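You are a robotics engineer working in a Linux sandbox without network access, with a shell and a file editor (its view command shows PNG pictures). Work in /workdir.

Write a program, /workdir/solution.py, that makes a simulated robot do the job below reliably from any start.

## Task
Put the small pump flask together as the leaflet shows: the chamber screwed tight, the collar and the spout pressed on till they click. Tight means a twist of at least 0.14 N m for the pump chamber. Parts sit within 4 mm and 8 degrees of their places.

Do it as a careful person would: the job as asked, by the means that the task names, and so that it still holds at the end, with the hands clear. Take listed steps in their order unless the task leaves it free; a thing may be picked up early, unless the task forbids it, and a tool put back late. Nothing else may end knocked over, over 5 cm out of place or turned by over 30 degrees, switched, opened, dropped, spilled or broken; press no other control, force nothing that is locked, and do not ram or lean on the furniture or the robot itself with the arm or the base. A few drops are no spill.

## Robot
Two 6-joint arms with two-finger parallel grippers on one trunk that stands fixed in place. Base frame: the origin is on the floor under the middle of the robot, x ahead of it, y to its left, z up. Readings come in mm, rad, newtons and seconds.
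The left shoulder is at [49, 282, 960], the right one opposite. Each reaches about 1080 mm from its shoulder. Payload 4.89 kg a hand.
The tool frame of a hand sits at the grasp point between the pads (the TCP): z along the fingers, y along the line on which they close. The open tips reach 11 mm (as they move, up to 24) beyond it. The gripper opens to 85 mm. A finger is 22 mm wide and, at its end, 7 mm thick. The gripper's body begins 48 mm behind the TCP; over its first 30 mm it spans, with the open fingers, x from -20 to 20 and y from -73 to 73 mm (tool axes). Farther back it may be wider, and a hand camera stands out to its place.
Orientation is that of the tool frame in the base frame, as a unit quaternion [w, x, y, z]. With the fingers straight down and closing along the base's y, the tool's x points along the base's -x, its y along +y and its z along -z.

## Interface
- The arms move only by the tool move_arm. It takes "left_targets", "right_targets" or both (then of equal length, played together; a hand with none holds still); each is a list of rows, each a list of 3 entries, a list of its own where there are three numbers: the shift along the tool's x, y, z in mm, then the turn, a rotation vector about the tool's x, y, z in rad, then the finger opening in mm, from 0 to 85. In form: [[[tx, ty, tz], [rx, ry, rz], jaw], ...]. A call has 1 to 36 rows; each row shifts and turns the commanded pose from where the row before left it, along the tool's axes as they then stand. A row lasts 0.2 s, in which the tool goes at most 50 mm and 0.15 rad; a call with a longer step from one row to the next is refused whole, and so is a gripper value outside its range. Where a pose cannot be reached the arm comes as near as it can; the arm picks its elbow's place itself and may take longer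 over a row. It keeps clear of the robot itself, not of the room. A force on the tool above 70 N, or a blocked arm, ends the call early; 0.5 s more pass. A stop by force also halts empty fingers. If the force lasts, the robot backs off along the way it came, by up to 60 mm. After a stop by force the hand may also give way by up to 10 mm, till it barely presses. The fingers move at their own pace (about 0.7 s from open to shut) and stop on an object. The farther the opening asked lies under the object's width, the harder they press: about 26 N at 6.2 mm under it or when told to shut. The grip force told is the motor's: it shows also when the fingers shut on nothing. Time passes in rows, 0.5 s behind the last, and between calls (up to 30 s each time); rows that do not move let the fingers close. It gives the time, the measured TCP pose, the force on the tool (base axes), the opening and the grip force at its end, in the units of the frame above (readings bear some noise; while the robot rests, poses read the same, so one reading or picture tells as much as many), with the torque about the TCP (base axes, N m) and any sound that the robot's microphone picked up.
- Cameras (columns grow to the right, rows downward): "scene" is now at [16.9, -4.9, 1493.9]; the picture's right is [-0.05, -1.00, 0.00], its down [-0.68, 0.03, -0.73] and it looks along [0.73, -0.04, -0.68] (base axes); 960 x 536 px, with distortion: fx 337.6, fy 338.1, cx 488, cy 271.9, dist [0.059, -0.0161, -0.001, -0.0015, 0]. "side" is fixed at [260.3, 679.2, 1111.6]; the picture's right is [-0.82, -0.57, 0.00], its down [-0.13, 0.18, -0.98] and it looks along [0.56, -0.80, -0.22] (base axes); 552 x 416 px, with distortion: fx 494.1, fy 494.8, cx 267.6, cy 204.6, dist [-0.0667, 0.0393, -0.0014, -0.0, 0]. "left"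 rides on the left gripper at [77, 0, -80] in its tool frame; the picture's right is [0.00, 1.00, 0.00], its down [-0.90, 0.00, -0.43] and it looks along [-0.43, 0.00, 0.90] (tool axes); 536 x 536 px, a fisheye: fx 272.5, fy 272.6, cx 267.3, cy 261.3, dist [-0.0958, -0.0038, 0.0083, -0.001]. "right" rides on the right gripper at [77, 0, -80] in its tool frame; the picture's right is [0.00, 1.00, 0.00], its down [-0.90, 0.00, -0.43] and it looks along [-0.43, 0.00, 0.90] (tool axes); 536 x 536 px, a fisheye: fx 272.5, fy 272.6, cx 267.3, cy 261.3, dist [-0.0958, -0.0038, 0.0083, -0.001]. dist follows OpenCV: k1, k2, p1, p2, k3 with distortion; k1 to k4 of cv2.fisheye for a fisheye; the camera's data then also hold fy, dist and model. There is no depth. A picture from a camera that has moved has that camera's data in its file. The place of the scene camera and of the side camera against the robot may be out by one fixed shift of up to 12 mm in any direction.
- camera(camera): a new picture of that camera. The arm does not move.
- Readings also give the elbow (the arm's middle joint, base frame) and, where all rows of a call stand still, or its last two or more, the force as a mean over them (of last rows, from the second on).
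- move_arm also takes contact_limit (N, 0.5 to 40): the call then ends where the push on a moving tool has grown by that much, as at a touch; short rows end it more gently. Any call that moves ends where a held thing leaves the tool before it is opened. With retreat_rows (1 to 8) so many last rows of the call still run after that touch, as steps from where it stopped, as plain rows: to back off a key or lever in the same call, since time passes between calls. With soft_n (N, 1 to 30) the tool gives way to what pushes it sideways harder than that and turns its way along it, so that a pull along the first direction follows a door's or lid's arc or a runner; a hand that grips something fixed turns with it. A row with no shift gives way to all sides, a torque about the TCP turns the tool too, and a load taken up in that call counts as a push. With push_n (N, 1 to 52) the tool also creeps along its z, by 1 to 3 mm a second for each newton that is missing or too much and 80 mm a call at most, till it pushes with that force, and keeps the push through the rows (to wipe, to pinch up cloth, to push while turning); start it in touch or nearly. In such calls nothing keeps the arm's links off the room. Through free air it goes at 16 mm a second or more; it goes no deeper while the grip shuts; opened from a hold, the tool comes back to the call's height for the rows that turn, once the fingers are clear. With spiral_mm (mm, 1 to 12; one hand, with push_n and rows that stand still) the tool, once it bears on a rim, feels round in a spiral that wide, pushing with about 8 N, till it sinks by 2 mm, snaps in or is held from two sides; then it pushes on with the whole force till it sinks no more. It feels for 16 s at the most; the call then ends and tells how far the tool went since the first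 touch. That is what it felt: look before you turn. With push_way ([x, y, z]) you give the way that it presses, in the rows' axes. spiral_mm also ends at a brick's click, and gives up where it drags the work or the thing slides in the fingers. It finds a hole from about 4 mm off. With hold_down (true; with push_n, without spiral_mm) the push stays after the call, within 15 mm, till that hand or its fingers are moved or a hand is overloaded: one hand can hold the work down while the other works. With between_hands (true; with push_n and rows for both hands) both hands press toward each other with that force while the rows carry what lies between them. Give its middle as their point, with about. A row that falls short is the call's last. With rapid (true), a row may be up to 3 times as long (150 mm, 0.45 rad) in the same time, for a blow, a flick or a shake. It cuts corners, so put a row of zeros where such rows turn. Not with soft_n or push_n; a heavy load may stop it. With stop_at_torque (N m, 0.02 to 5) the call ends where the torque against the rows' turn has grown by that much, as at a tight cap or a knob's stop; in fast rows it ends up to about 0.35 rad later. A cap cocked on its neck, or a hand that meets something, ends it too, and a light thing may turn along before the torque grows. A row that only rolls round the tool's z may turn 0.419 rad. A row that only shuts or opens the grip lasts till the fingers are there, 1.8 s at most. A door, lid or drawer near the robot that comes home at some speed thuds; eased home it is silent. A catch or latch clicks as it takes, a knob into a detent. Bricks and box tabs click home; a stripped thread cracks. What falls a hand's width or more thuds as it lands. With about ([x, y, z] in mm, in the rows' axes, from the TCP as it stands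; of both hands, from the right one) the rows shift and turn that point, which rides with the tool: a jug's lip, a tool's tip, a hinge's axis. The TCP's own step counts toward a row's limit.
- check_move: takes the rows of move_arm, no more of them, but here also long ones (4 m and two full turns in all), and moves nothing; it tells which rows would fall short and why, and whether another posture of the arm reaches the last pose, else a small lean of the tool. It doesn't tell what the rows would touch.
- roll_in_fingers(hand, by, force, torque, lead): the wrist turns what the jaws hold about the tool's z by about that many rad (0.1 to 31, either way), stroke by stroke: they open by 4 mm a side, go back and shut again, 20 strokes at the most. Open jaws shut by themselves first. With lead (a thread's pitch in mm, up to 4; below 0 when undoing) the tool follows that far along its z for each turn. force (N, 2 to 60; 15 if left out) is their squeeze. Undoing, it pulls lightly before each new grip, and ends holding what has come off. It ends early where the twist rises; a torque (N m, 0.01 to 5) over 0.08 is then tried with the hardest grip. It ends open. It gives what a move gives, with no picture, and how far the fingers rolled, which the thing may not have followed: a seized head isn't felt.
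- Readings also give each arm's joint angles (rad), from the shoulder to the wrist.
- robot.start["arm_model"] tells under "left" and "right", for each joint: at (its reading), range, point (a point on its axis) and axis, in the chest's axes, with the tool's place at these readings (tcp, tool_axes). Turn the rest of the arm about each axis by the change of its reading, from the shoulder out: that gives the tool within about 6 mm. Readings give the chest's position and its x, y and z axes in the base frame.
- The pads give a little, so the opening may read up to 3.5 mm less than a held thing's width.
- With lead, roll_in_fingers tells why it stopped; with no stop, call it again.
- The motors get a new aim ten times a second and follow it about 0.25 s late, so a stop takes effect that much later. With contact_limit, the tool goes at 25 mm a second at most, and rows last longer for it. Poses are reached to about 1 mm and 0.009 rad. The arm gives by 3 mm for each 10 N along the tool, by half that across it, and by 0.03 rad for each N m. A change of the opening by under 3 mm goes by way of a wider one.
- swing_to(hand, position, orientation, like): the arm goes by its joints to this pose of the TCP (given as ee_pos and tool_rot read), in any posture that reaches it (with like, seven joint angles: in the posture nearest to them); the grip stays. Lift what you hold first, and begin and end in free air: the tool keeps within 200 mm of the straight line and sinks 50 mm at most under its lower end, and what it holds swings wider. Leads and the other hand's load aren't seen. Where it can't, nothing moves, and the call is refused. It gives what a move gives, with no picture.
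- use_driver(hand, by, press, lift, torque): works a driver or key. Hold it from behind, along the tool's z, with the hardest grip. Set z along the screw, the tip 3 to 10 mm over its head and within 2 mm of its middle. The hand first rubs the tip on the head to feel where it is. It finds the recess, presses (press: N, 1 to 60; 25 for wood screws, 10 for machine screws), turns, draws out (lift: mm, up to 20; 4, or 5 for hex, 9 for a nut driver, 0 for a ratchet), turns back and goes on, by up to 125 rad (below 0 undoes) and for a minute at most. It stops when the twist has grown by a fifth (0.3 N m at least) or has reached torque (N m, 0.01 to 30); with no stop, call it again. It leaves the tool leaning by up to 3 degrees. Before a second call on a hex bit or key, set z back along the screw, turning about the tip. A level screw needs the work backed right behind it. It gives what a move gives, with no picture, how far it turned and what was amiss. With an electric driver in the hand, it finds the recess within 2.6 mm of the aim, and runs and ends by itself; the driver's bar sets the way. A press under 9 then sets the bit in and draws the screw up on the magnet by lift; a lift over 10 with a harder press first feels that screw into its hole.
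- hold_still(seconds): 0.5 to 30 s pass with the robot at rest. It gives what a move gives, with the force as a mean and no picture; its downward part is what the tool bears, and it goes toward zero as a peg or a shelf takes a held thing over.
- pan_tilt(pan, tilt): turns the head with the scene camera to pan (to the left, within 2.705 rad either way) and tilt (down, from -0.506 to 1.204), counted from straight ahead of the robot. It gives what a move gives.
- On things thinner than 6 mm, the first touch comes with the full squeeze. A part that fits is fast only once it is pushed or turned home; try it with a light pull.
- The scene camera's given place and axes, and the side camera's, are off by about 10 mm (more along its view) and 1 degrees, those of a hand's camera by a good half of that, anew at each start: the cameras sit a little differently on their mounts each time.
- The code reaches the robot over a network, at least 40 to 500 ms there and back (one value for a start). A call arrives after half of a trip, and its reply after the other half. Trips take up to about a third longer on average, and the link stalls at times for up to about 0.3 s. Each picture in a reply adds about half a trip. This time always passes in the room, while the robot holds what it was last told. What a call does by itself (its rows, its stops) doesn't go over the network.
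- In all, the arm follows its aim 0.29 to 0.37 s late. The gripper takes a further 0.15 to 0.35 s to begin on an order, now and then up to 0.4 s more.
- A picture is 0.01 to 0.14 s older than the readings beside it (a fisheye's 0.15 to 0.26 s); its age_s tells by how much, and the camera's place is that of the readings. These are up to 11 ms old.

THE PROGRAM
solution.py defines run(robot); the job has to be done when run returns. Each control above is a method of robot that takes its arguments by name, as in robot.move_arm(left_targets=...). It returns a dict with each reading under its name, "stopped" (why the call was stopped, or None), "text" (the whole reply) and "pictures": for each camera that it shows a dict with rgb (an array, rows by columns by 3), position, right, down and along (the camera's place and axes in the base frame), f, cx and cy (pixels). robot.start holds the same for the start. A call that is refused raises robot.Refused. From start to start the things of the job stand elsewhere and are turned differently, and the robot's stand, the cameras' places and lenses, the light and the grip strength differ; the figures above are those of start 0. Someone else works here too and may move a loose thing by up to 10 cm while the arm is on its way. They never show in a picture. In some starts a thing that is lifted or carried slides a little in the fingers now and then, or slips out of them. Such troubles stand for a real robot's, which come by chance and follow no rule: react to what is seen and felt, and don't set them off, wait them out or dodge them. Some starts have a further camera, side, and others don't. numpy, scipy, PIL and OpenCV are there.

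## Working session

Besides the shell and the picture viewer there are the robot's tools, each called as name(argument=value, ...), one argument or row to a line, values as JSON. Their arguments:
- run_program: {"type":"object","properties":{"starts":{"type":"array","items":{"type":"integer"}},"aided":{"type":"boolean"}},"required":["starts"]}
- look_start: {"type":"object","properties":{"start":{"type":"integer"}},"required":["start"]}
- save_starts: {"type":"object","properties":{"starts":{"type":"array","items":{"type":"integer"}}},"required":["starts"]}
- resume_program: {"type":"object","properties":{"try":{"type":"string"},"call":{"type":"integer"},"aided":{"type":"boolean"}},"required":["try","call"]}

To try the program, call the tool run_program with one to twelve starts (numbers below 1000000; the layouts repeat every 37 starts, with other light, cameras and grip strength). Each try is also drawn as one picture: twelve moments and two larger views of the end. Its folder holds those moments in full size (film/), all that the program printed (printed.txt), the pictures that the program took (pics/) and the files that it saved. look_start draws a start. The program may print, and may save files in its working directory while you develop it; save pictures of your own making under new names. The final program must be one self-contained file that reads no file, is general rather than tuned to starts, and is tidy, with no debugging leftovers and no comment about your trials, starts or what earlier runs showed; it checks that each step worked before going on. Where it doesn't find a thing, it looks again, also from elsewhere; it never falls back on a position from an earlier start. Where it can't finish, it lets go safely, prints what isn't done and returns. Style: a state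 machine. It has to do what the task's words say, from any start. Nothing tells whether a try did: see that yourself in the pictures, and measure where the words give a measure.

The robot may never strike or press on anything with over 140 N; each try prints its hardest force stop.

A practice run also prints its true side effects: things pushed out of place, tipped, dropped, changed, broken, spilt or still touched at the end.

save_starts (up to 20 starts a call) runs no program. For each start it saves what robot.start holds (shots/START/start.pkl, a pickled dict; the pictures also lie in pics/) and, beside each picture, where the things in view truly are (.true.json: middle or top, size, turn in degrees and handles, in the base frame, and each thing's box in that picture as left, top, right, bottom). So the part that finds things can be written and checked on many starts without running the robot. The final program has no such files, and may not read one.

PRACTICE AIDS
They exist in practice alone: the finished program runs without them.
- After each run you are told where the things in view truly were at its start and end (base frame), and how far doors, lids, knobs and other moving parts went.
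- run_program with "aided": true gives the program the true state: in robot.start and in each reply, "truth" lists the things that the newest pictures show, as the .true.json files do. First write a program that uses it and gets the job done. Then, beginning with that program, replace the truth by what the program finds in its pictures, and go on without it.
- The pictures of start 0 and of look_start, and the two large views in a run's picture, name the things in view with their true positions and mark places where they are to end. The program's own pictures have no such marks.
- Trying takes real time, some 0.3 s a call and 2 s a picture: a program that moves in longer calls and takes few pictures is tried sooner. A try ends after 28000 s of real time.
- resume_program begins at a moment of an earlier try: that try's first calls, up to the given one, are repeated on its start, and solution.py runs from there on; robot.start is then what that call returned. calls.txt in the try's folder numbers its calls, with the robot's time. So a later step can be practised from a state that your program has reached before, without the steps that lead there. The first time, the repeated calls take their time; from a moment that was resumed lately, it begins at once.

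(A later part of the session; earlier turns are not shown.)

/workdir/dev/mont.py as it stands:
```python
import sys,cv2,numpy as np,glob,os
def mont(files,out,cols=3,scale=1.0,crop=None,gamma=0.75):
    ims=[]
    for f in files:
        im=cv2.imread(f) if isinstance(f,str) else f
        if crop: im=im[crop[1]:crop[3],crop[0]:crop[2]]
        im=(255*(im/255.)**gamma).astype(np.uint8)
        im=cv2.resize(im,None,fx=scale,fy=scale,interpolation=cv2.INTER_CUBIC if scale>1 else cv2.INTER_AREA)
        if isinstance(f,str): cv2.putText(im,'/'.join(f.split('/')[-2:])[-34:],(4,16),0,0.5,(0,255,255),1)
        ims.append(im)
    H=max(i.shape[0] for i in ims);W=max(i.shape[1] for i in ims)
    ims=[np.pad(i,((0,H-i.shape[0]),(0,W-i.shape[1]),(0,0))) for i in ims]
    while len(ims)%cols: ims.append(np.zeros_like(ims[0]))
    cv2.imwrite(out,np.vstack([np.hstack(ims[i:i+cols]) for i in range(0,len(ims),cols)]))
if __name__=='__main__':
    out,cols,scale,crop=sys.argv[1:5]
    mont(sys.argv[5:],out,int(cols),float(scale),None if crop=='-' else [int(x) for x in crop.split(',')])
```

```bash
cd /workdir && sed -n 1,330p src/f_job.py
```

```text
# --------------------------------------------------------------------------------------
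# The job

@dataclass
class Progress:
    """What has happened in the present step of the leaflet."""
    setbacks: int = 0
    fruitless_surveys: int = 0
    astray: bool = False        # the part may have fallen
    tight: bool = False
    failed: list = field(default_factory=list)   # the tool's poses in grasps that came to nothing
    origin: Thing = None        # where the part was taken from
    spot: np.ndarray = None     # where it is likely to lie after a fall or a change of grasp
    empty: list = field(default_factory=list)    # spots where it was looked for in vain


class Job:
    """The state machine. Each state is a method that does one step and returns the next state."""
    MOST_SETBACKS = 12

    def __init__(self, robot):
        self.robot = robot
        self.sounds = []
        self.arms = [Arm(robot, side, self.sounds) for side in ("right", "left")]
        self.to_do, self.step = list(PARTS), Progress()
        self.flask_shape = SHAPES["flask"]
        self.things, self.holders = {}, {}
        self.plan = None

    def run(self):
        state = self.survey
        while state:
            try:
                state = state()
            except (Setback, self.robot.Refused, ValueError) as trouble:
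                print(f"{self.part.name}: {trouble}" if self.to_do else trouble)
                self.step.setbacks += 1
                if isinstance(trouble, Slip):
                    self.note_slip()
                if state in (self.give_up, self.finish):
                    break
                state = self.recover if self.step.setbacks <= self.MOST_SETBACKS else self.give_up
        print("Not fitted: " + ", ".join(part.name for part in self.to_do) if self.to_do else "The flask is together.")

    # What is known

    @property
    def part(self):
        return self.to_do[0]

    @property
    def flask(self):
        return self.things["flask"]

    @property
    def fast(self):
        """Whether the part is fastened, if it has to be: twisted tight, or clicked and not popped off since."""
        return {"": True, "screw": self.step.tight, "click": self.sounds[-1:] not in ([], ["pop"])}[self.part.fastening]

    def on_flask(self, thing):
        return np.linalg.norm(thing.place - self.destination(self.part.bears).place) < 25

    def known(self, but=""):
        return [thing for group in (self.things, self.holders) for name, thing in group.items() if name != but]

    def in_front(self, but):
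        """The known things that are tall enough to hide another."""
        return [thing for thing in self.known(but) if thing.shape.height > 35]

    def note(self, name, thing):
        self.things[name] = thing
        if name in HOLDER_LIFT and thing.is_upright and not self.step.astray and thing.place[2] < TABLE_Z + 20:
            self.holders[name] = Thing(SHAPES[name + " holder"], thing.place - HOLDER_LIFT[name] * UP)

    def note_slip(self):
        over_flask = "flask" in self.things and math.dist(self.arm.tcp[:2], self.flask.place[:2]) < 60
        self.step.astray, self.step.spot = True, None if over_flask else self.arm.tcp

    def find_flask(self, views):
        """Looks for the flask all over the table. It may have the present part on it."""
        self.things.pop("flask", None)
        shapes = [self.flask_shape]
        if self.step.origin and SHAPES[self.part.name].is_round:
            shapes.append(self.flask_shape.topped(SHAPES[self.part.name], self.part.seat))
        poses = [Thing(shape, TABLE_Z * UP) for shape in shapes]
        found, score = best_of(views, poses, grid(TABLE_X, TABLE_Y, 4), self.in_front("flask"))
        if score > LEAST_SCORE["flask"]:
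            self.note("flask", replace(found, shape=self.flask_shape))

    def find(self, name, views, places):
        """Looks for an upright part at these places; what was known of it is forgotten."""
        self.things.pop(name, None)
        places = clear_of(places, SHAPES[name].radius, self.known(name))
        if len(places):
            found, score = search(views, standing(name), places, self.in_front(name))
            if score > LEAST_SCORE[name]:
                self.note(name, found)

    def find_astray(self, views, places):
        """The likeliest pose of the present part, in its holder or at any lump among the places, and its score."""
        name, empty = self.part.name, self.step.empty
        spots = lumps(views, SHAPES[name], places, self.known(name), 3 + len(empty))
        spots = [spot for spot in spots if all(math.dist(spot[:2], other[:2]) > 30 for other in empty)][:3]
        near = clear_of(np.vstack([around(spot, 27, 3) for spot in spots]), 6, self.known(name))
        if name not in self.holders:
            return best_of(views, [standing(name), *fallen(name)], near, self.in_front(name))
        return max(search(views, standing(name), around(self.holders[name].place, 12, 2), self.in_front(name)),
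                   best_of(views, fallen(name), near, self.in_front(name)), key=lambda find: find[1])

    def confirm(self, name, view, keep_yaw=False, others=()):
        """Finds a thing again near where it was, and tells whether it has moved."""
        before = self.things.pop(name)
        pose = Thing(before.shape.core, before.place, before.axes) if keep_yaw else before
        others = [*others, *self.in_front(name)] + ([self.arm.held] if self.arm.load else [])
        found, score = search([view], pose, around(before.heart, 55 if name == "spout" else 30, 1.5), others)
        if score < LEAST_SCORE[name]:
            raise Setback(f"the {name} is not where it was")
        self.note(name, replace(found, shape=before.shape))
        return found.differs(before)

    def confirm_load(self, view):
        arm = self.arm
        pinch = arm.tcp + (tip_reach(self.part.width) - 6) * arm.axes[:, 2]
        arm.hold(fit_held(view, arm.held, pinch))

    def destination(self, height):
        """The part over its place on the flask, with its foot at this height above the flask's."""
        outward = PEG_RADIUS if self.part.name == "spout" else 0.0
        return Thing(SHAPES[self.part.name], self.flask.place + self.flask.axes @ (outward, 0, height), self.flask.axes)

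    # Ways through the air

    def clear_height(self):
        """The height at which the lowest point of a hand or its load passes over everything."""
        return max(TABLE_Z + self.flask_shape.height, TABLE_Z + 160, *(thing.top for thing in self.known())) + HEADROOM

    def above(self, place, load):
        """The point at or over a place at which the TCP, with this load, passes over everything."""
        hanging = max(25, np.linalg.norm(load.place) if load else 0)
        return np.append(place[:2], max(place[2], self.clear_height() + hanging))

    def travel(self, place, axes):
        """Rises over everything, then goes to the pose, or over it if it lies lower."""
        arm = self.arm
        if self.above(arm.tcp, arm.load)[2] > arm.tcp[2] + 5:
            arm.move(self.above(arm.tcp, arm.load), step=20)
        arm.move(self.above(place, arm.load), axes, rest=2)

    def park(self):
        if not self.arm.parked:
            self.travel(*self.arm.pose(*PARKING))
            self.arm.parked = True

    def use(self, arm):
        """Gets the other arm out of this one's way."""
        for self.arm in self.arms:
            if self.arm is not arm:
                self.park()
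        self.arm = arm

    def pose_over(self, height, aside=(0, 0, 0), grasp=None):
        """The tool's pose that holds the part upright over its place, or aside of it in the flask's axes."""
        arm, load = (grasp.arm, grasp.load) if grasp else (self.arm, self.arm.load)
        goal = self.destination(height).moved(self.flask.axes @ aside)
        if goal.spins:
            goal = goal.moved(0, (0, 0, arm.ahead(goal.place) - tool_yaw(load.tool_for(goal)[1])))
        return load.tool_for(goal)

    def planner(self, arm, others):
        return Planner(arm, self.part, others, self.clear_height() + 25, self.step.failed)

    def choose_grasp(self):
        """The cheapest grasp of either hand for which the part and where it goes are within reach."""
        thing = self.things[self.part.name]
        others = [] if self.on_flask(thing) else self.known(self.part.name)
        grasps = [grasp for arm in self.arms for grasp in self.planner(arm, others).grasps(thing)
                  if grasp.cost < Planner.HOPELESS]
        for grasp in sorted(grasps, key=lambda grasp: grasp.cost - 3 * (grasp.arm is self.arm))[:80]:
            place, axes = grasp.load.tool_for(thing)
            way = [(self.above(place, grasp.load), axes), (place, axes),
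                   grasp.load.tool_for(grasp.goal) if grasp.goal else
                   self.pose_over(self.clear_height() - TABLE_Z + 12, grasp=grasp)]
            if all(grasp.arm.is_long_enough(*pose) for pose in way):
                self.use(grasp.arm)
                if self.arm.can_reach(way):
                    return grasp
        raise Setback("neither hand reaches it")

    def put_down(self, goal):
        """Lowers the held part onto the table till it bears, lets go and rises."""
        arm = self.arm
        if self.on_flask(goal):
            goal = goal.lying(self.planner(arm, self.known()).free_spot(goal))
        place, axes = arm.load.tool_for(goal)
        self.travel(place, axes)
        if not arm.move(place + 20 * UP, axes, step=5, contact_limit=4):
            arm.move(place - 6 * UP, axes, step=1.5, contact_limit=3)
        arm.let_go(arm.opening + 12)
        self.things[self.part.name] = goal
        arm.move(arm.tcp + 50 * UP, step=8)

    # The states

    def survey(self):
        """Looks over the table from several sides and finds the flask and the parts."""
        lookouts, views = LOOKOUTS[self.step.fruitless_surveys % len(LOOKOUTS)], {}
        self.step.fruitless_surveys += 1
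        for arm in [self.arm] if self.arm.load else self.arms:
            self.use(arm)
            arm.jaw, views[arm] = 0.0 if arm.load else WIDE_OPEN, []
            for lookout in lookouts:
                self.travel(*arm.pose(*lookout))
                views[arm].append(arm.look())
        if not all(arm.calibrated for arm in views):
            self.calibrate(views)
        every_view = sum(views.values(), [])
        self.find_flask(every_view)
        if "flask" not in self.things:
            raise Setback("the flask is nowhere to be seen")
        if self.arm.load:
            return self.carry
        self.find_parts(every_view)
        if self.part.name in self.things:
            self.step.fruitless_surveys = 0
            return self.approach
        if self.step.origin and not self.step.astray:
            return self.inspect
        self.step.astray = True
        self.step.spot = self.find_astray(every_view, grid(TABLE_X, TABLE_Y, 4))[0].heart
        return self.examine

    def calibrate(self, views):
        """Finds how the cameras sit on the hands, from the flask and the plainest parts."""
        every_view = sum(views.values(), [])
        for view in every_view:
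            view.set_mount(np.zeros(6))
        tracks = track_plain_parts(every_view)
        for arm in views:
            arm.mount = rough_mount(views[arm], tracks)
        self.things.clear()
        self.find_flask(every_view)
        for name, track in tracks.items():
            if track:
                self.find(name, every_view, around(np.median([seen.place for seen in track.values()], 0), 30, 2.5))
        for arm in views:
            arm.mount, agreement = fine_mount(views[arm], self.things, arm.mount)
            arm.calibrated = agreement > 0.45
        if not all(arm.calibrated for arm in views):
            raise Setback("the views of a hand camera do not agree")

    def find_parts(self, views):
        """Sees which of the later parts are still where they were, and searches the table for the rest."""
        self.things.pop(self.part.name, None)
        parts = self.to_do[1:] if self.step.astray else self.to_do
        names = [name for name in LEAST_SCORE if name in [part.name for part in parts]]
        for name in names:
            if name in self.things:
                self.find(name, views, around(self.things[name].heart, 12, 2))
        for name in names:
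            if name not in self.things:
                self.find(name, views, grid(TABLE_X, TABLE_Y, 2 + SHAPES[name].radius / 30))

    def examine(self):
        """Looks closely, from three sides, at the spot where the part may lie, and sees how it lies."""
        name, spot, views = self.part.name, self.step.spot, []
        self.step.spot = None
        self.things.pop(name, None)
        self.use(self.arms[int(spot[1] > 0)])
        self.arm.jaw = WIDE_OPEN
        for pose in self.planner(self.arm, self.known(name)).lookouts(spot):
            self.travel(*pose)
            self.arm.creep(*pose)
            views.append(self.arm.look())
        found, score = self.find_astray(views, around(spot, 120, 4)) if views else (None, 0)
        if score < 0.8 * LEAST_SCORE[name]:
            self.step.empty.append(spot)
            raise Setback("it does not lie where it was looked for")
        self.step.spot = found.heart
        if math.dist(found.heart[:2], spot[:2]) > 50:
            raise Setback("it lies farther off")
        self.things[name] = found
        return self.approach

    def approach(self):
        """Chooses a grasp, goes over the part, and sees that it is still there."""
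        name = self.part.name
        if name not in self.things:
            return self.survey
        for _ in range(3):
            thing, self.plan = self.things[name], self.choose_grasp()
            self.arm.jaw = self.plan.width + (9 if self.on_flask(thing) else 14)
            self.travel(*self.plan.load.tool_for(thing))
            if not thing.is_upright or not self.confirm(name, self.arm.look()):
                return self.descend
        raise Setback("it is never where it seemed to be")

    def descend(self):
        """Comes down to just over the part, and has a close look at it unless it has just been examined."""
        thing = self.things[self.part.name]
        place, axes = self.plan.load.tool_for(thing)
        self.step.failed.append((place, axes))
        self.arm.creep(place + 55 * UP, axes)
        if thing.is_upright and self.confirm(self.part.name, self.arm.look()):
            raise Setback("it has moved")
        return self.grasp

    def grasp(self):
        """Takes the part, sees how it sits between the fingers, and lifts it out."""
        arm, thing = self.arm, self.things.pop(self.part.name)
        place, axes = self.plan.load.tool_for(thing)
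        arm.creep(place + 30 * UP, axes)
        arm.creep(place, axes, step=3)
        arm.grip(self.plan.width, 3 if thing.is_upright else 8)
        self.step.failed.pop()
        self.step.origin = thing
        view, others = arm.look(), [self.flask] if self.on_flask(thing) else []
        if thing.spins:
            thing = search([view], thing, around(thing.heart, 6, 1), others)[0]
        arm.hold(refined([view], thing, others))
        self.plan.load = arm.load
        if self.part.fastening and self.on_flask(thing):
            return self.insert
        arm.move(arm.tcp + 15 * UP, step=3, rest=2)
        if arm.force[2] < -3:
            arm.move(place, step=2)
            arm.let_go(arm.opening + 9)
            raise Setback("something heavy comes up with it")
        arm.move(arm.tcp + 45 * UP, step=10)
```

```bash
cd /workdir && sed -n '331,$p' src/f_job.py
```

```text
        return self.carry

    def carry(self):
        """Brings the part high over the flask, and sees where the flask and the part are."""
        aside = (0, 35, 0) if self.part.name == "spout" else (0, 0, 0)
        pose = self.pose_over(self.clear_height() - TABLE_Z, aside)
        if self.plan.goal or not self.arm.can_reach([pose]):
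            return self.set_down
        self.travel(*pose)
        view = self.arm.look()
        self.confirm_load(view)
        if self.confirm("flask", view):
            raise Setback("the flask has moved")
        askew = self.arm.load.differs(self.plan.load, 8) or self.on_flask(self.step.origin)
        return self.set_down if askew and self.part.name not in HOLDER_LIFT else self.aim

    def set_down(self):
        """Puts the part on the table to take it anew."""
        self.put_down(self.plan.goal or self.step.origin)
        self.step.setbacks += 1
        self.step.spot = self.things[self.part.name].heart
        if self.step.setbacks > self.MOST_SETBACKS:
            return self.give_up
        return self.examine if self.step.astray else self.approach

    def aim(self):
        """Lowers the part to just over its place, and lines it up from a close look."""
        arm, height = self.arm, self.part.entry + 6
        aside = (15, 0, 0) if self.part.name == "spout" else (0, 0, 0)
        self.travel(*self.pose_over(height, aside))
        arm.creep(*self.pose_over(height, aside))
        arm.creep(*self.pose_over(height), step=2)
        view = arm.look()
        self.confirm_load(view)
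        if self.confirm("flask", view, keep_yaw=True):
            raise Setback("the flask has moved")
        arm.creep(*self.pose_over(height - 3), step=1)
        return self.insert

    def insert(self):
        """Lowers the part till it bears, and feels for the opening if that is too high or it has to click."""
        arm, part = self.arm, self.part

        def gap():
            return arm.held.place[2] - TABLE_Z - part.bears

        self.step.astray, self.step.spot = False, None
        if not arm.move(arm.tcp + self.destination(part.seat - 9).place - arm.held.place, step=1.2, contact_limit=4):
            raise Setback("it found nothing to sit on")
        must_click = part.fastening == "click"
        for push in FIRM_PUSHES if must_click else LIGHT_PUSHES:
            if not self.fast if must_click else gap() > 2.5:
                arm.stay(push_way=(-UP @ arm.axes).tolist(), **push)
        if gap() > 3 and not (must_click and self.fast):
            raise Setback("it did not go in")
        return self.screw if part.fastening == "screw" else self.release

    def screw(self):
        """Turns the chamber home in strokes as wide as the arm can make, till the twist rises."""
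        arm, axis = self.arm, self.flask.place
        middle = swung(arm.tcp, arm.axes, axis, arm.ahead(axis) - tool_yaw(arm.axes))
        stroke = next((angle for angle in (120, 90, 60)
                       if arm.can_reach([swung(*middle, axis, end) for end in (angle / 2, 0, -angle / 2)])), 40)
        place, axes = swung(*middle, axis, stroke / 2)
        for done in range(0, MOST_TURNING, stroke):
            arm.let_go(WIDE_OPEN)
            sunk = min(THREAD_PITCH * done / 360, self.part.bears - self.part.seat)
            arm.move(place - sunk * UP, axes)
            arm.move(place - sunk * UP, axes, rest=1)
            arm.grip(self.part.width)
            arm.move(arm.tcp - 3 * UP, step=2, rest=1)
            poses = [swung(arm.tcp - THREAD_PITCH * angle / 360 * UP, arm.axes, axis, -angle)
                     for angle in range(5, stroke + 1, 5)]
            if (arm.follow(poses, stop_at_torque=0.14) or arm.twist(axis) > LEAST_TWIST) and self.tighten(axis):
                return self.release
        raise Setback("it does not come tight")

    def tighten(self, axis):
        """Presses down so that the flask stays put and turns on in small steps; tells whether the twist came."""
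        arm, twists = self.arm, [0.0, 0.0]
        for angle in (0, *[-2] * 8):
            place, axes = swung(arm.tcp, arm.axes, axis, angle)
            arm.move(place + (arm.force - 12 * UP) * (0.15, 0.15, 0.45), axes, step=3, rest=2)
            twists.append(arm.twist(axis))
            if np.mean(twists[-2:]) > AIMED_TWIST:
                break
        self.step.tight = np.mean(twists[-2:]) > LEAST_TWIST
        arm.move(arm.tcp + 0.45 * max(arm.force[2], 0) * UP, step=3)
        return self.step.tight

    def release(self):
        arm = self.arm
        arm.let_go(arm.opening + 9)
        arm.move(arm.tcp + 50 * UP, step=8, rest=2)
        return self.check

    def inspect(self):
        """Goes to look for the part on the flask."""
        goal = self.destination(self.part.seat)
        self.arm.jaw = WIDE_OPEN
        self.travel(goal.place + (self.part.bite + 70) * UP, tool_axes(self.arm.ahead(goal.place), 25))
        return self.check

    def check(self):
        """Sees that the part has stayed in its place, and goes on to the next."""
        part, view = self.part, self.arm.look()
        self.confirm("flask", view, keep_yaw=True, others=[self.destination(part.seat)])
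        seated = self.destination(part.seat)
        found, score = search([view], seated, around(seated.heart, 10, 1), [self.flask])
        least = LEAST_SCORE[part.name] * (1.4 if self.step.astray else 1)
        if not (self.fast and score > 0.6 * least if part.fastening else
                score > least and not found.differs(seated, 3.2)):
            raised = max(map(self.destination, np.arange(part.seat, part.bears + 10)),
                         key=lambda pose: score_of([view], pose, [self.flask]))
            found, score = search([view], raised, around(raised.heart, 10, 1), [self.flask])
            if score > least * (1 + len(self.step.failed) / 4) and not found.differs(raised, 12, 30):
                self.things[part.name] = found
                raise Setback("it is not home")
            print(f"{part.name}: it is not on the flask")
            self.step.astray = True
            return self.survey
        if seated.shape.is_round:
            self.flask_shape = self.flask_shape.topped(seated.shape, part.seat)
            self.note("flask", replace(self.flask, shape=self.flask_shape))
        self.to_do.pop(0)
        self.sounds.clear()
        self.step = Progress()
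        return self.approach if self.to_do else self.finish

    def recover(self):
        """Gets the hand out of where it is, and takes up the step again from where it can."""
        arm, name = self.arm, self.part.name
        if arm.jaw == 0 and not arm.load:
            arm.let_go(arm.opening + 9)
        if arm.move(arm.tcp + 45 * UP, step=3, contact_limit=8) and arm.load:
            return self.release
        if "flask" not in self.things:
            return self.survey
        if arm.load:
            return self.carry
        if name in self.things and self.on_flask(self.things[name]):
            return self.approach
        if self.step.spot is not None:
            return self.examine
        return self.inspect if self.step.origin else self.survey

    def give_up(self):
        """Puts back what the hand holds."""
        if self.arm.load:
            self.put_down(self.step.origin)
        self.arm.let_go(self.arm.opening + 9)
        return self.finish

    def finish(self):
        self.park()


def run(robot):
    Job(robot).run()
```

```bash
cd /workdir && ls; ls runs 2>/dev/null | tail -20; cat dev/story.py; cat dev/fs.py; cat dev/falls.py; cat dev/wrap.py; cat dev/lib.py
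```

```text
__pycache__
build.sh
dev
falls.sh
pics
res.sh
runs
shots
solution.py
src
src_v17
src_v19
src_v21
start0
v
021_start4
021_start5
021_start6
021_start7
021_start8
021_start9
022_start39
022_start41
022_start43
022_start44
022_start45
022_start46
022_start48
022_start50
022_start52
022_start53
022_start54
022_start56
023_start87
023_start93
import sys,re
# story.py run part [max]
run,part=sys.argv[1:3]; mx=int(sys.argv[3]) if len(sys.argv)>3 else 30
on=False; out=[]; st=''; seeks=[]
for l in open(f'runs/{run}/log.txt'):
    l=l.rstrip()
    if l.startswith('=='):
        a=l.split(); st=a[1]; on=len(a)>3 and a[2]==part; call=a[-1]; seeks=[]
    if not on: continue
    sq=lambda s: re.sub(r'\[ ','[',re.sub(r' +',' ',s)).strip()
    if l.startswith('     seek '+part): seeks.append(sq(l[11+len(part):]))
    elif l.startswith('   plan'): out.append(sq(l))
    elif l.startswith('   ->'):
        m=re.search(part+r' (err \[[^\]]*\]( y-?\d+)?( tilt \d+)?)',l)
        if st in('survey','examine','approach','descend','grasp','carry','set_down') and (seeks or m): out.append(f' {st}{call} '+' | '.join(seeks[-4:])+' => '+(sq(m.group(1)) if m else '')+(' '+l[l.index('TRUE'):] if 'TRUE' in l else ''))
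    elif l.startswith('NOTE') and 'MOVED' not in l or l.startswith('RESULT'): out.append(sq(l))
    elif l.startswith('  #') and st=='grasp' and ' 3r  ' in l: out.append('  grip w'+l.split(' w ')[1][:5])
    elif 'check' in l and l.startswith('  #') and 'pic' not in l:
        if out and out[-1].startswith('  short'): out[-1]+='.'
        else: out.append('  short .')
k=[i for i,o in enumerate(out) if 'let fall' in o or 'forced' in o]
print('\n'.join(o[:330] for o in out[(k[0]+1 if k else 0):][:mx]))
import sys; sys.path.insert(0,'/workdir/dev')
exec(open('/workdir/dev/lib.py').read())
import re, itertools
ORDER=[p.name for p in PARTS]
def groups(pats,state='survey',size=8):
    """(run, part, views, known, truth) for each set of views taken while a part was astray"""
    for run in sorted(sum([glob.glob(f'/workdir/runs/{p}*') for p in pats],[])):
        fs=sorted(glob.glob(run+'/*.pkl')); seen=set()
        first=load(fs[7])['truth'] if len(fs)>8 else {}
        for key,g in itertools.groupby(fs,key=lambda f:os.path.basename(f)[4:-4]):
            g=list(g); part,st=key.split('_',1)
            if st!=state or int(os.path.basename(g[0])[:3])<9: continue
            g=g[:size]; P=[load(f) for f in g]; T=P[-1]['truth']
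            if part not in T: continue
            t=T[part]; sig=(part,tuple(np.round(np.array(t['centre'])/10)),round(t['tilt']/20))
            if sig in seen or t['centre'][2]<730 or t['centre'][2]>850: continue
            seen.add(sig)
            V=[view_of(f,p['mount']) for f,p in zip(g,P)]
            known=[]
            for n in SHAPES:
                if n in T and n!=part and T[n]['centre'][2]>730:
                    if n=='flask':
                        fl=true_thing(T,n)
                        for q in PARTS[:-1]:
                            if q.name in T and q.name!=part and np.linalg.norm(true_thing(T,q.name).place-fl.place-q.seat*UP)<8: fl.shape=fl.shape.topped(SHAPES[q.name],q.seat)
                        known.append(fl)
                    elif T[n]['centre'][2]<830:
                        if T[n]['tilt']<10 or T[n]['tilt']>170: known.append(true_thing(T,n))
                        else: known.append(Thing(round_shape([(0,max(SHAPES[n].radius*1.2,SHAPES[n].height/2),0,2*SHAPES[n].radius)],[]),np.array([*T[n]['centre'][:2],TABLE_Z])))
            for n in HOLDER_LIFT:
                if n in first: known.append(Thing(SHAPES[n+' holder'],np.array([*first[n]['centre'][:2],TABLE_Z])))
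            yield os.path.basename(run),os.path.basename(g[0])[:3],part,V,known,t


# ======================================== practice of recoveries (development only)
import random
DROPPED, FIRST, FOOLED = {}, {}, set()
_carry, _approach, _survey, _examine, _run = Job.carry, Job.approach, Job.survey, Job.examine, run
def next_part(j, word):
    n = j.part.name; log('RESULT', n, word, 'setbacks', j.step.setbacks, DROPPED.get(n)); builtins.print(n, word, j.step.setbacks, end='; ')
    j.to_do.pop(0); j.step = Progress(); return j.approach if j.to_do else j.finish
def approach(j):
    if not FIRST:
        random.seed(int(j.things['flask'].place[0] * 1000)); FIRST.update(j.things)
        pick = random.sample(WHICH, min(COUNT, len(WHICH))); j.to_do = sorted([p for p in j.to_do if p.name in pick], key=lambda p: {'valve': 1, 'siphon': 2}.get(p.name, 0))
    return _approach(j)
def survey(j):
    if j.step.fruitless_surveys >= 1 and FIRST: return next_part(j, 'NOTFOUND')
    return _survey(j)
def examine(j):
    n = j.part.name
    try: nxt = _examine(j)
    finally:
        t = j.robot.truth.get(n)
        if t and DROPPED.get(n) == '?': DROPPED[n] = (t['centre'], t['tilt'])
    t = j.things[n]
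    if FOOL and n not in FOOLED and n in ('chamber', 'bellows', 'collar', 'plunger', 'spout') and not abs(t.axes[2, 2]) > 0.9:
        FOOLED.add(n); log('NOTE fooled'); j.things[n] = t.moved(0, 180 * (t.axes[:, 0] if n == 'spout' else UP), t.place + t.axes @ ((20, 0, 11) if n == 'spout' else (0, 0, t.shape.height / 2)))
    return nxt
def carry(j):
    a, n = j.arm, j.part.name
    if n not in DROPPED and (not j.plan.goal or n == 'spout'):
        DROPPED[n] = '?'; pl = j.planner(a, j.known()); turn = random.uniform(*TILTS)
        if LAY:
            pose = a.held.moved(0, turn * a.axes[:, 1]); spot = pl.free_spot(pose)
            goals = [pose.moved(0, (0, 0, k)).lying(spot).moved(LAY * UP) for k in range(0, 360, 20)]
            goals.sort(key=lambda g: pl.cost(*a.load.tool_for(g), j.part.width) + crowding(g.footprint[:, (0, 1, 3)], j.known()) + random.uniform(0, 10))
            for g in goals:
                place, axes = a.load.tool_for(g)
                if a.can_reach([(j.above(place, a.load), axes), (place, axes)]): break
            j.travel(place, axes); a.move(place, axes, step=5, contact_limit=3)
        else:
            a.move(j.above(a.tcp, a.load), step=20); a.move(a.tcp, a.axes @ turned((random.uniform(-10, 10), turn, 0)))
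        a.let_go(a.opening + 14); a.move(a.tcp + 70 * UP, step=8); a.jaw = 0.0; a.stay(); raise Slip('let fall')
    return _carry(j)
def aim(j):
    a, n = j.arm, j.part.name; t = j.robot.truth[n]; P = j.robot.true(n)[0]
    word = 'OK' if t['tilt'] < 8 and np.linalg.norm(a.held.place - P) < 6 else 'BAD tilt %d err %s' % (t['tilt'], (a.held.place - P).round(1))
    j.put_down(FIRST[n]); return next_part(j, word)
def give_up(j):
    if j.arm.load: j.put_down(j.step.origin)
    j.arm.let_go(j.arm.opening + 9); j.arm.move(j.arm.tcp + 50 * UP); return next_part(j, 'GAVEUP')
def run(robot):
    Job.carry, Job.approach, Job.survey, Job.examine, Job.aim, Job.give_up, Job.MOST_SETBACKS = carry, approach, survey, examine, aim, give_up, 7
    _run(robot)


# ======================================== development wrapper
import builtins, pickle, time, traceback
LOG = open('log.txt', 'w')
np.set_printoptions(precision=1, suppress=True, linewidth=250)
def log(*a): builtins.print(*a, file=LOG, flush=True)
class Proxy:
    def __init__(s, robot):
        s.r = robot; s.Refused = robot.Refused; s.truth = {}; s.n = 0; s.calls = 0; s.job = None; s.state = ''; s.clock = 0; s.start = s.take(dict(robot.start))
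    def take(s, r):
        for x in r.pop('truth', None) or []:
            k = x['name'].split()[-1]; o = s.truth.get(k)
            if k in SHAPES:
                if o and s.job and s.job.to_do and not (k == s.job.part.name and s.state not in ('survey', 'approach', 'descend', 'none')) and (np.linalg.norm(np.subtract(o['centre'], x['centre'])) > 8 or abs(o['tilt'] - x['tilt']) > 5):
                    k in ('gasket', 'siphon', 'valve', 'spring', 'bellows', 'plunger', 'collar', 'chamber') and k not in [q.name for q in s.job.to_do] and s.truth['flask']['yaw'] is not None and s.state in ('screw', 'release') or log('NOTE [%.0f] MOVED' % s.clock, k, o['centre'], o['yaw'], '->', x['centre'], x['yaw'], x['tilt'])
                s.truth[k] = x
        s.clock = r.get('clock', s.clock); return r
    def true(s, n):
        t = s.truth[n]; P = np.array([*t['centre'][:2], t['foot_top_z'][0]], float); yaw = 0
        if n == 'flask': P -= 18.5 * heading(t['yaw']); yaw = t['yaw'] - 90
        if n == 'spout': yaw = t['yaw'] - 90; P -= 20.5 * heading(yaw)
        return P, yaw, t['tilt']
    def move_arm(s, **k):
        s.calls += 1; r = s.take(s.r.move_arm(**k)); h = 'left' if 'left_targets' in k else 'right'
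        extra = {a: b for a, b in r.items() if a == 'heard' or 'reach' in a or 'went' in a}
        w, x, y, z = r[h + '_tool_rot']; A = Rotation.from_quat([x, y, z, w]).as_matrix()
        log(f"  #{s.calls} [{r['clock']:.0f}] {h[0]} {len(k[h+'_targets'])}r", ','.join(a[:7] for a in k if 'targ' not in a), r[h + '_ee_pos'], 'y%.0f p%.0f' % (tool_yaw(A), math.degrees(math.acos(min(1, -A[2, 2])))), 'F', np.array(r.get(h + '_mean force', r[h + '_ft_force'])), 'Tz', r[h + '_torque'][2], 'w', r[h + '_gripper_width'], (r['stopped'] or '').split('): ')[-1][:40], extra or '')
        return r
    def check_move(s, **k):
        s.calls += 1; r = s.r.check_move(**k)
        if any('short' in a for a in r): log('  #%d check' % s.calls, r['text'][:110].replace('\n', ' '))
        return r
    def hold_still(s, **k): s.calls += 1; return s.take(s.r.hold_still(**k))
    def camera(s, camera):
        s.calls += 1; r = s.take(s.r.camera(camera=camera)); s.n += 1; j = s.job
        name = '%03d_%s_%s' % (s.n, j.part.name, s.state); log('  #%d pic' % s.calls, name)
        pickle.dump(dict(r['pictures'][camera], hand=camera, truth=dict(s.truth), mount=j.arm.mount, readings={camera + '_ee_pos': j.arm.tcp, camera + '_gripper_width': j.arm.opening}, things={n: (t.place, t.axes) for n, t in j.things.items()}, held=(j.arm.held.place, j.arm.held.axes) if j.arm.load else None), open(name + '.pkl', 'wb'))
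        return r
SNAPS = {}
def enc(v):
    if isinstance(v, Thing): return ('T', [n for n in SHAPES if SHAPES[n].tubes[0] == v.shape.tubes[0]][0], v.place, v.axes)
    if isinstance(v, dict): return {k: enc(x) for k, x in v.items()}
    if isinstance(v, Arm): return ('A', v.side)
    if isinstance(v, (Grasp, Progress)): return ('C', type(v).__name__, enc(v.__dict__))
    return v
def dec(v):
    if isinstance(v, tuple) and v and isinstance(v[0], str) and v[0] == 'T': return Thing(SHAPES[v[1]], v[2], v[3])
    if isinstance(v, dict): return {k: dec(x) for k, x in v.items()}
    if isinstance(v, tuple) and v and isinstance(v[0], str) and v[0] == 'A': return JOB.arms[v[1] == 'left']
    if isinstance(v, tuple) and v and isinstance(v[0], str) and v[0] == 'C': return globals()[v[1]](**dec(v[2]))
    return v
def snap(j):
    d = {k: enc(v) for k, v in j.__dict__.items() if k not in ('robot', 'arms', 'arm', 'to_do', 'flask_shape') and not callable(v)}
    return pickle.dumps(dict(d=d, arms=[{k: enc(v) for k, v in a.__dict__.items() if k != 'robot'} for a in j.arms], arm=j.arms.index(j.arm), left=len(j.to_do), truth=j.robot.truth, calls=j.robot.calls))
def unsnap(j, b):
    s = pickle.loads(b); j.__dict__.update(dec(s['d'])); j.arm = j.arms[s['arm']]; j.to_do = list(PARTS[len(PARTS) - s['left']:]); j.robot.truth = s['truth']; j.robot.calls = s['calls']
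    for a, d in zip(j.arms, s['arms']): a.__dict__.update(dec(d)); a.sounds = j.sounds
    for part in PARTS[:len(PARTS) - s['left']]: j.flask_shape = j.flask_shape.topped(SHAPES[part.name], part.seat)
    if 'flask' in j.things: j.things['flask'].shape = j.flask_shape
def traced(name):
    f = getattr(Job, name)
    def g(j, *a):
        p = j.robot; p.state = name; part = j.part.name if j.to_do else ''; log('==', name, part, '@%d' % p.calls); t0 = time.process_time()
        SNAPS[p.calls, name] = snap(j); pickle.dump(SNAPS, open('snaps.pickle', 'wb'))
        try: return f(j, *a)
        finally:
            out = []
            for n, t in [*j.things.items(), *([(part, j.arm.held)] if j.arm.load else [])]:
                if name == 'survey' or n in ('flask', part):
                    if n in p.truth:
                        P, yaw, tilt = p.true(n); out.append('%s err %s%s%s' % (n, t.place - P, '' if t.shape.is_round else ' y%.0f' % wrap(t.yaw - yaw), ' tilt %d' % tilt if tilt else ''))
                    else: out.append('%s at %s y%.0f' % (n, t.place, t.yaw))
            if name == 'examine' and part in p.truth: out.append('TRUE %s tilt %s' % (p.truth[part]['centre'], p.truth[part]['tilt']))
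            if name == 'check' and part in p.truth: out.append('TRUE %s %s flask yaw %s' % (p.true(part)[0] - p.true('flask')[0], p.truth[part]['tilt'], p.truth['flask']['yaw']))
            if name in ('survey', 'examine', 'approach', 'descend', 'grasp', 'carry', 'aim', 'check', 'set_down'): log('   ->', *out, 'cpu %.0f' % (time.process_time() - t0))
            if name == 'survey': log('   mounts', *[a.mount for a in j.arms])
    setattr(Job, name, g)
for _n in 'survey examine approach descend grasp carry set_down aim insert screw release check inspect recover give_up finish'.split():
    if hasattr(Job, _n): traced(_n)
_search = search
def search(views, thing, places, others=()):
    f, sc = _search(views, thing, places, others)
    if sys._getframe(1).f_code.co_name in ('<listcomp>', 'best_of', 'check', 'find', 'confirm', 'find_astray'): log('     seek', [n for n in SHAPES if SHAPES[n].tubes[0] == thing.shape.tubes[0]][0], '%.2f' % sc, f.place, 'y%.0f' % f.yaw, '' if f.is_upright else 'axis %s' % f.axes[:, 2])
    return f, sc
import sys
_choose = Job.choose_grasp
def choose(j):
    g = _choose(j); place, axes = g.load.tool_for(j.things[j.part.name])
    log('   plan', g.arm.side, place, 'y%.0f p%.0f' % (tool_yaw(axes), math.degrees(math.asin(-axes[2, 0]))), 'cost %.0f' % g.cost, *(['goal', g.goal.place, 'y%.0f' % g.goal.yaw, g.goal.axes[:, 2]] if g.goal else []))
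    return g
Job.choose_grasp = choose
def print(*a):
    log('NOTE', *a)
    if sys.exc_info()[0] and issubclass(sys.exc_info()[0], ValueError): log('NOTE CRASH', traceback.format_exc())
    if str(a[0]).startswith(('Not', 'The flask is')): builtins.print(*a)
def run(robot):
    p = Proxy(robot)
    if 'RESUME' in globals():
        p.start = dict(p.start); [p.start.setdefault(f'{h}_{k}', v) for h in ('left', 'right') for k, v in dict(tool_rot=[0, 0, 1, 0], ee_pos=[0, 0, 0], ft_force=[0, 0, 0], torque=[0, 0, 0], gripper_width=85).items()]
    global JOB; JOB = p.job = j = Job(p)
    if 'RESUME' in globals():
        unsnap(j, RESUME[1]); j.survey = lambda: (j.__dict__.pop('survey'), getattr(j, RESUME[0]))[1]
        if 'STOP_AT' in globals(): setattr(j, STOP_AT, lambda: None)
    try: p.job.run()
    except Exception: log('NOTE CRASH', traceback.format_exc()); raise
import glob, pickle, sys, os, time
for f in ('a_head', 'b_shapes', 'c_see', 'd_find'):
    if os.path.exists(f'/workdir/src/{f}.py'): exec(compile(open(f'/workdir/src/{f}.py').read(), f, 'exec'))
np.set_printoptions(precision=2, suppress=True, linewidth=200)
from mont import mont
def load(f): return pickle.load(open(f, 'rb'))
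def view_of(f, mount=np.zeros(6)):
    p = load(f); v = View(p, p['readings'][p['hand'] + '_ee_pos'], p['readings'][p['hand'] + '_gripper_width'], mount); v.name = f; v.truth = p.get('truth'); v.hand = p['hand']; return v
def true_thing(tr, n):
    t = tr[n]; P = np.array([*t['centre'][:2], t['foot_top_z'][0]], float); yaw = 0
    if n == 'flask': P -= 18.5 * heading(t['yaw']); yaw = t['yaw'] - 90
    if n == 'spout': yaw = t['yaw'] - 90; P -= 20.5 * heading(yaw)
    return Thing(SHAPES[n], P, spin(yaw))
def draw(v, things, zoom=2.5, size=150, at=None, others=()):
    c = v.project(things[0].place + things[0].axes[:, 2] * things[0].shape.tubes[-1][3] * 0.8) if at is None else at
    x0, y0 = c - size / 2
    M = np.array([[zoom, 0, -zoom * x0], [0, zoom, -zoom * y0]])
    im = cv2.warpAffine(np.ascontiguousarray(v.lens['rgb'][:, :, ::-1]), M, (int(size * zoom),) * 2, flags=cv2.INTER_CUBIC)
    im = (255 * (im / 255.) ** 0.7).astype(np.uint8)
    for t in things:
        P, N = v.edges_of(t, [o for o in [*things, *others] if o is not t], 4)
        for p in v.project(P): cv2.circle(im, tuple(np.rint((p - (x0, y0)) * zoom * 16).astype(int).tolist()), 14, (0, 255, 0), -1, cv2.LINE_AA, 4)
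    cv2.putText(im, v.name[-28:-4], (3, 12), 0, 0.4, (0, 255, 255)); return im
```

```bash
cd /workdir && python dev/story.py 023_start87 spout | cut -c1-220 | head -100
```

```text
plan right [744.1 6.1 766.8] y-2 p20 cost 178 goal [705.5 -14.5 740. ] y178 [0. 0. 1.]
 approach@807 0.36 [746.9 -12.8 740. ] y93 => err [-0.8 1.7 0. ] y4
 descend@811 0.32 [747.2 -13. 740. ] y92 => err [-0.4 1.5 0. ] y3
  grip w63.0
 grasp@813  => err [-1. 0.7 58.9] y-2
NOTE spout: it slipped out of the fingers
 examine@824 0.27 [736.4 -16.9 740. ] y-76 | 0.20 [746.5 -11.7 750.5] y-75 axis [-1. -0.3 0. ] | 0.29 [833.9 -15.5 750.5] y99 axis [-1. -0.2 0. ] | 0.32 [736.9 -16.4 762. ] y-73 axis [-0. -0. -1.] => err [-10.7 -1.9 22. 
 approach@835  => err [-10.7 -1.9 22. ] y-162
NOTE spout: neither hand reaches it
 examine@836 0.24 [736.1 -17.5 740. ] y-78 | 0.22 [817.5 28.5 750.5] y-61 axis [-0.9 -0.5 0. ] | 0.21 [816.4 1.7 750.5] y62 axis [-0.9 0.5 0. ] | 0.29 [737.2 -16.1 762. ] y-74 axis [-0. -0. -1.] => err [-10.4 -1.6 22. ] 
  short .
 approach@848  => err [-10.4 -1.6 22. ] y-163
NOTE spout: neither hand reaches it
 examine@850 0.24 [736.1 -16.2 740. ] y-78 | 0.24 [825.7 51.9 750.5] y-85 axis [-1. -0.1 0. ] | 0.18 [726.9 -17.7 750.5] y-77 axis [1. 0.2 0. ] | 0.32 [736.8 -16. 762. ] y-72 axis [-0. -0. -1.] => err [-10.8 -1.5 22. ] y
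  short .
 approach@862  => err [-10.8 -1.5 22. ] y-161
NOTE spout: neither hand reaches it
 examine@864 0.26 [736.4 -16.9 740. ] y-79 | 0.21 [813.7 17.7 750.5] y-43 axis [-0.7 -0.7 0. ] | 0.24 [816.7 4.7 750.5] y60 axis [-0.9 0.5 0. ] | 0.30 [737.2 -16.3 762. ] y-74 axis [-0. -0. -1.] => err [-10.5 -1.8 22. ] 
  short .
plan left [732.1 -38.6 760.9] y-164 p-62 cost 1195 goal [702.9 -25.2 750.5] y166 [0.2 1. -0. ]
 approach@876  => err [-10.5 -1.8 22. ] y-163
 descend@881  => err [-10.5 -1.8 22. ] y-163
NOTE spout: the hand met something on its way
 examine@885 0.23 [736. -17.7 740. ] y-78 | 0.22 [816.8 16.5 750.5] y-47 axis [-0.7 -0.7 0. ] | 0.25 [819.2 6.7 750.5] y63 axis [-0.9 0.5 0. ] | 0.28 [733.2 -17.2 762. ] y-67 axis [-0. -0. -1.] => err [-14.4 -2.7 22. ] y
plan right [741.1 -35.6 761. ] y23 p-0 cost 1113 goal [705.5 -14.5 762. ] y-97 [-0. 0. -1.]
 approach@898  => err [-14.4 -2.7 22. ] y-156
 descend@901  => err [-14.4 -2.7 22. ] y-156
  grip w62.9
 grasp@902  => err [-15. -2.3 82.1] y-156
 carry@908  => err [-15. -2.3 82.1] y-156
```

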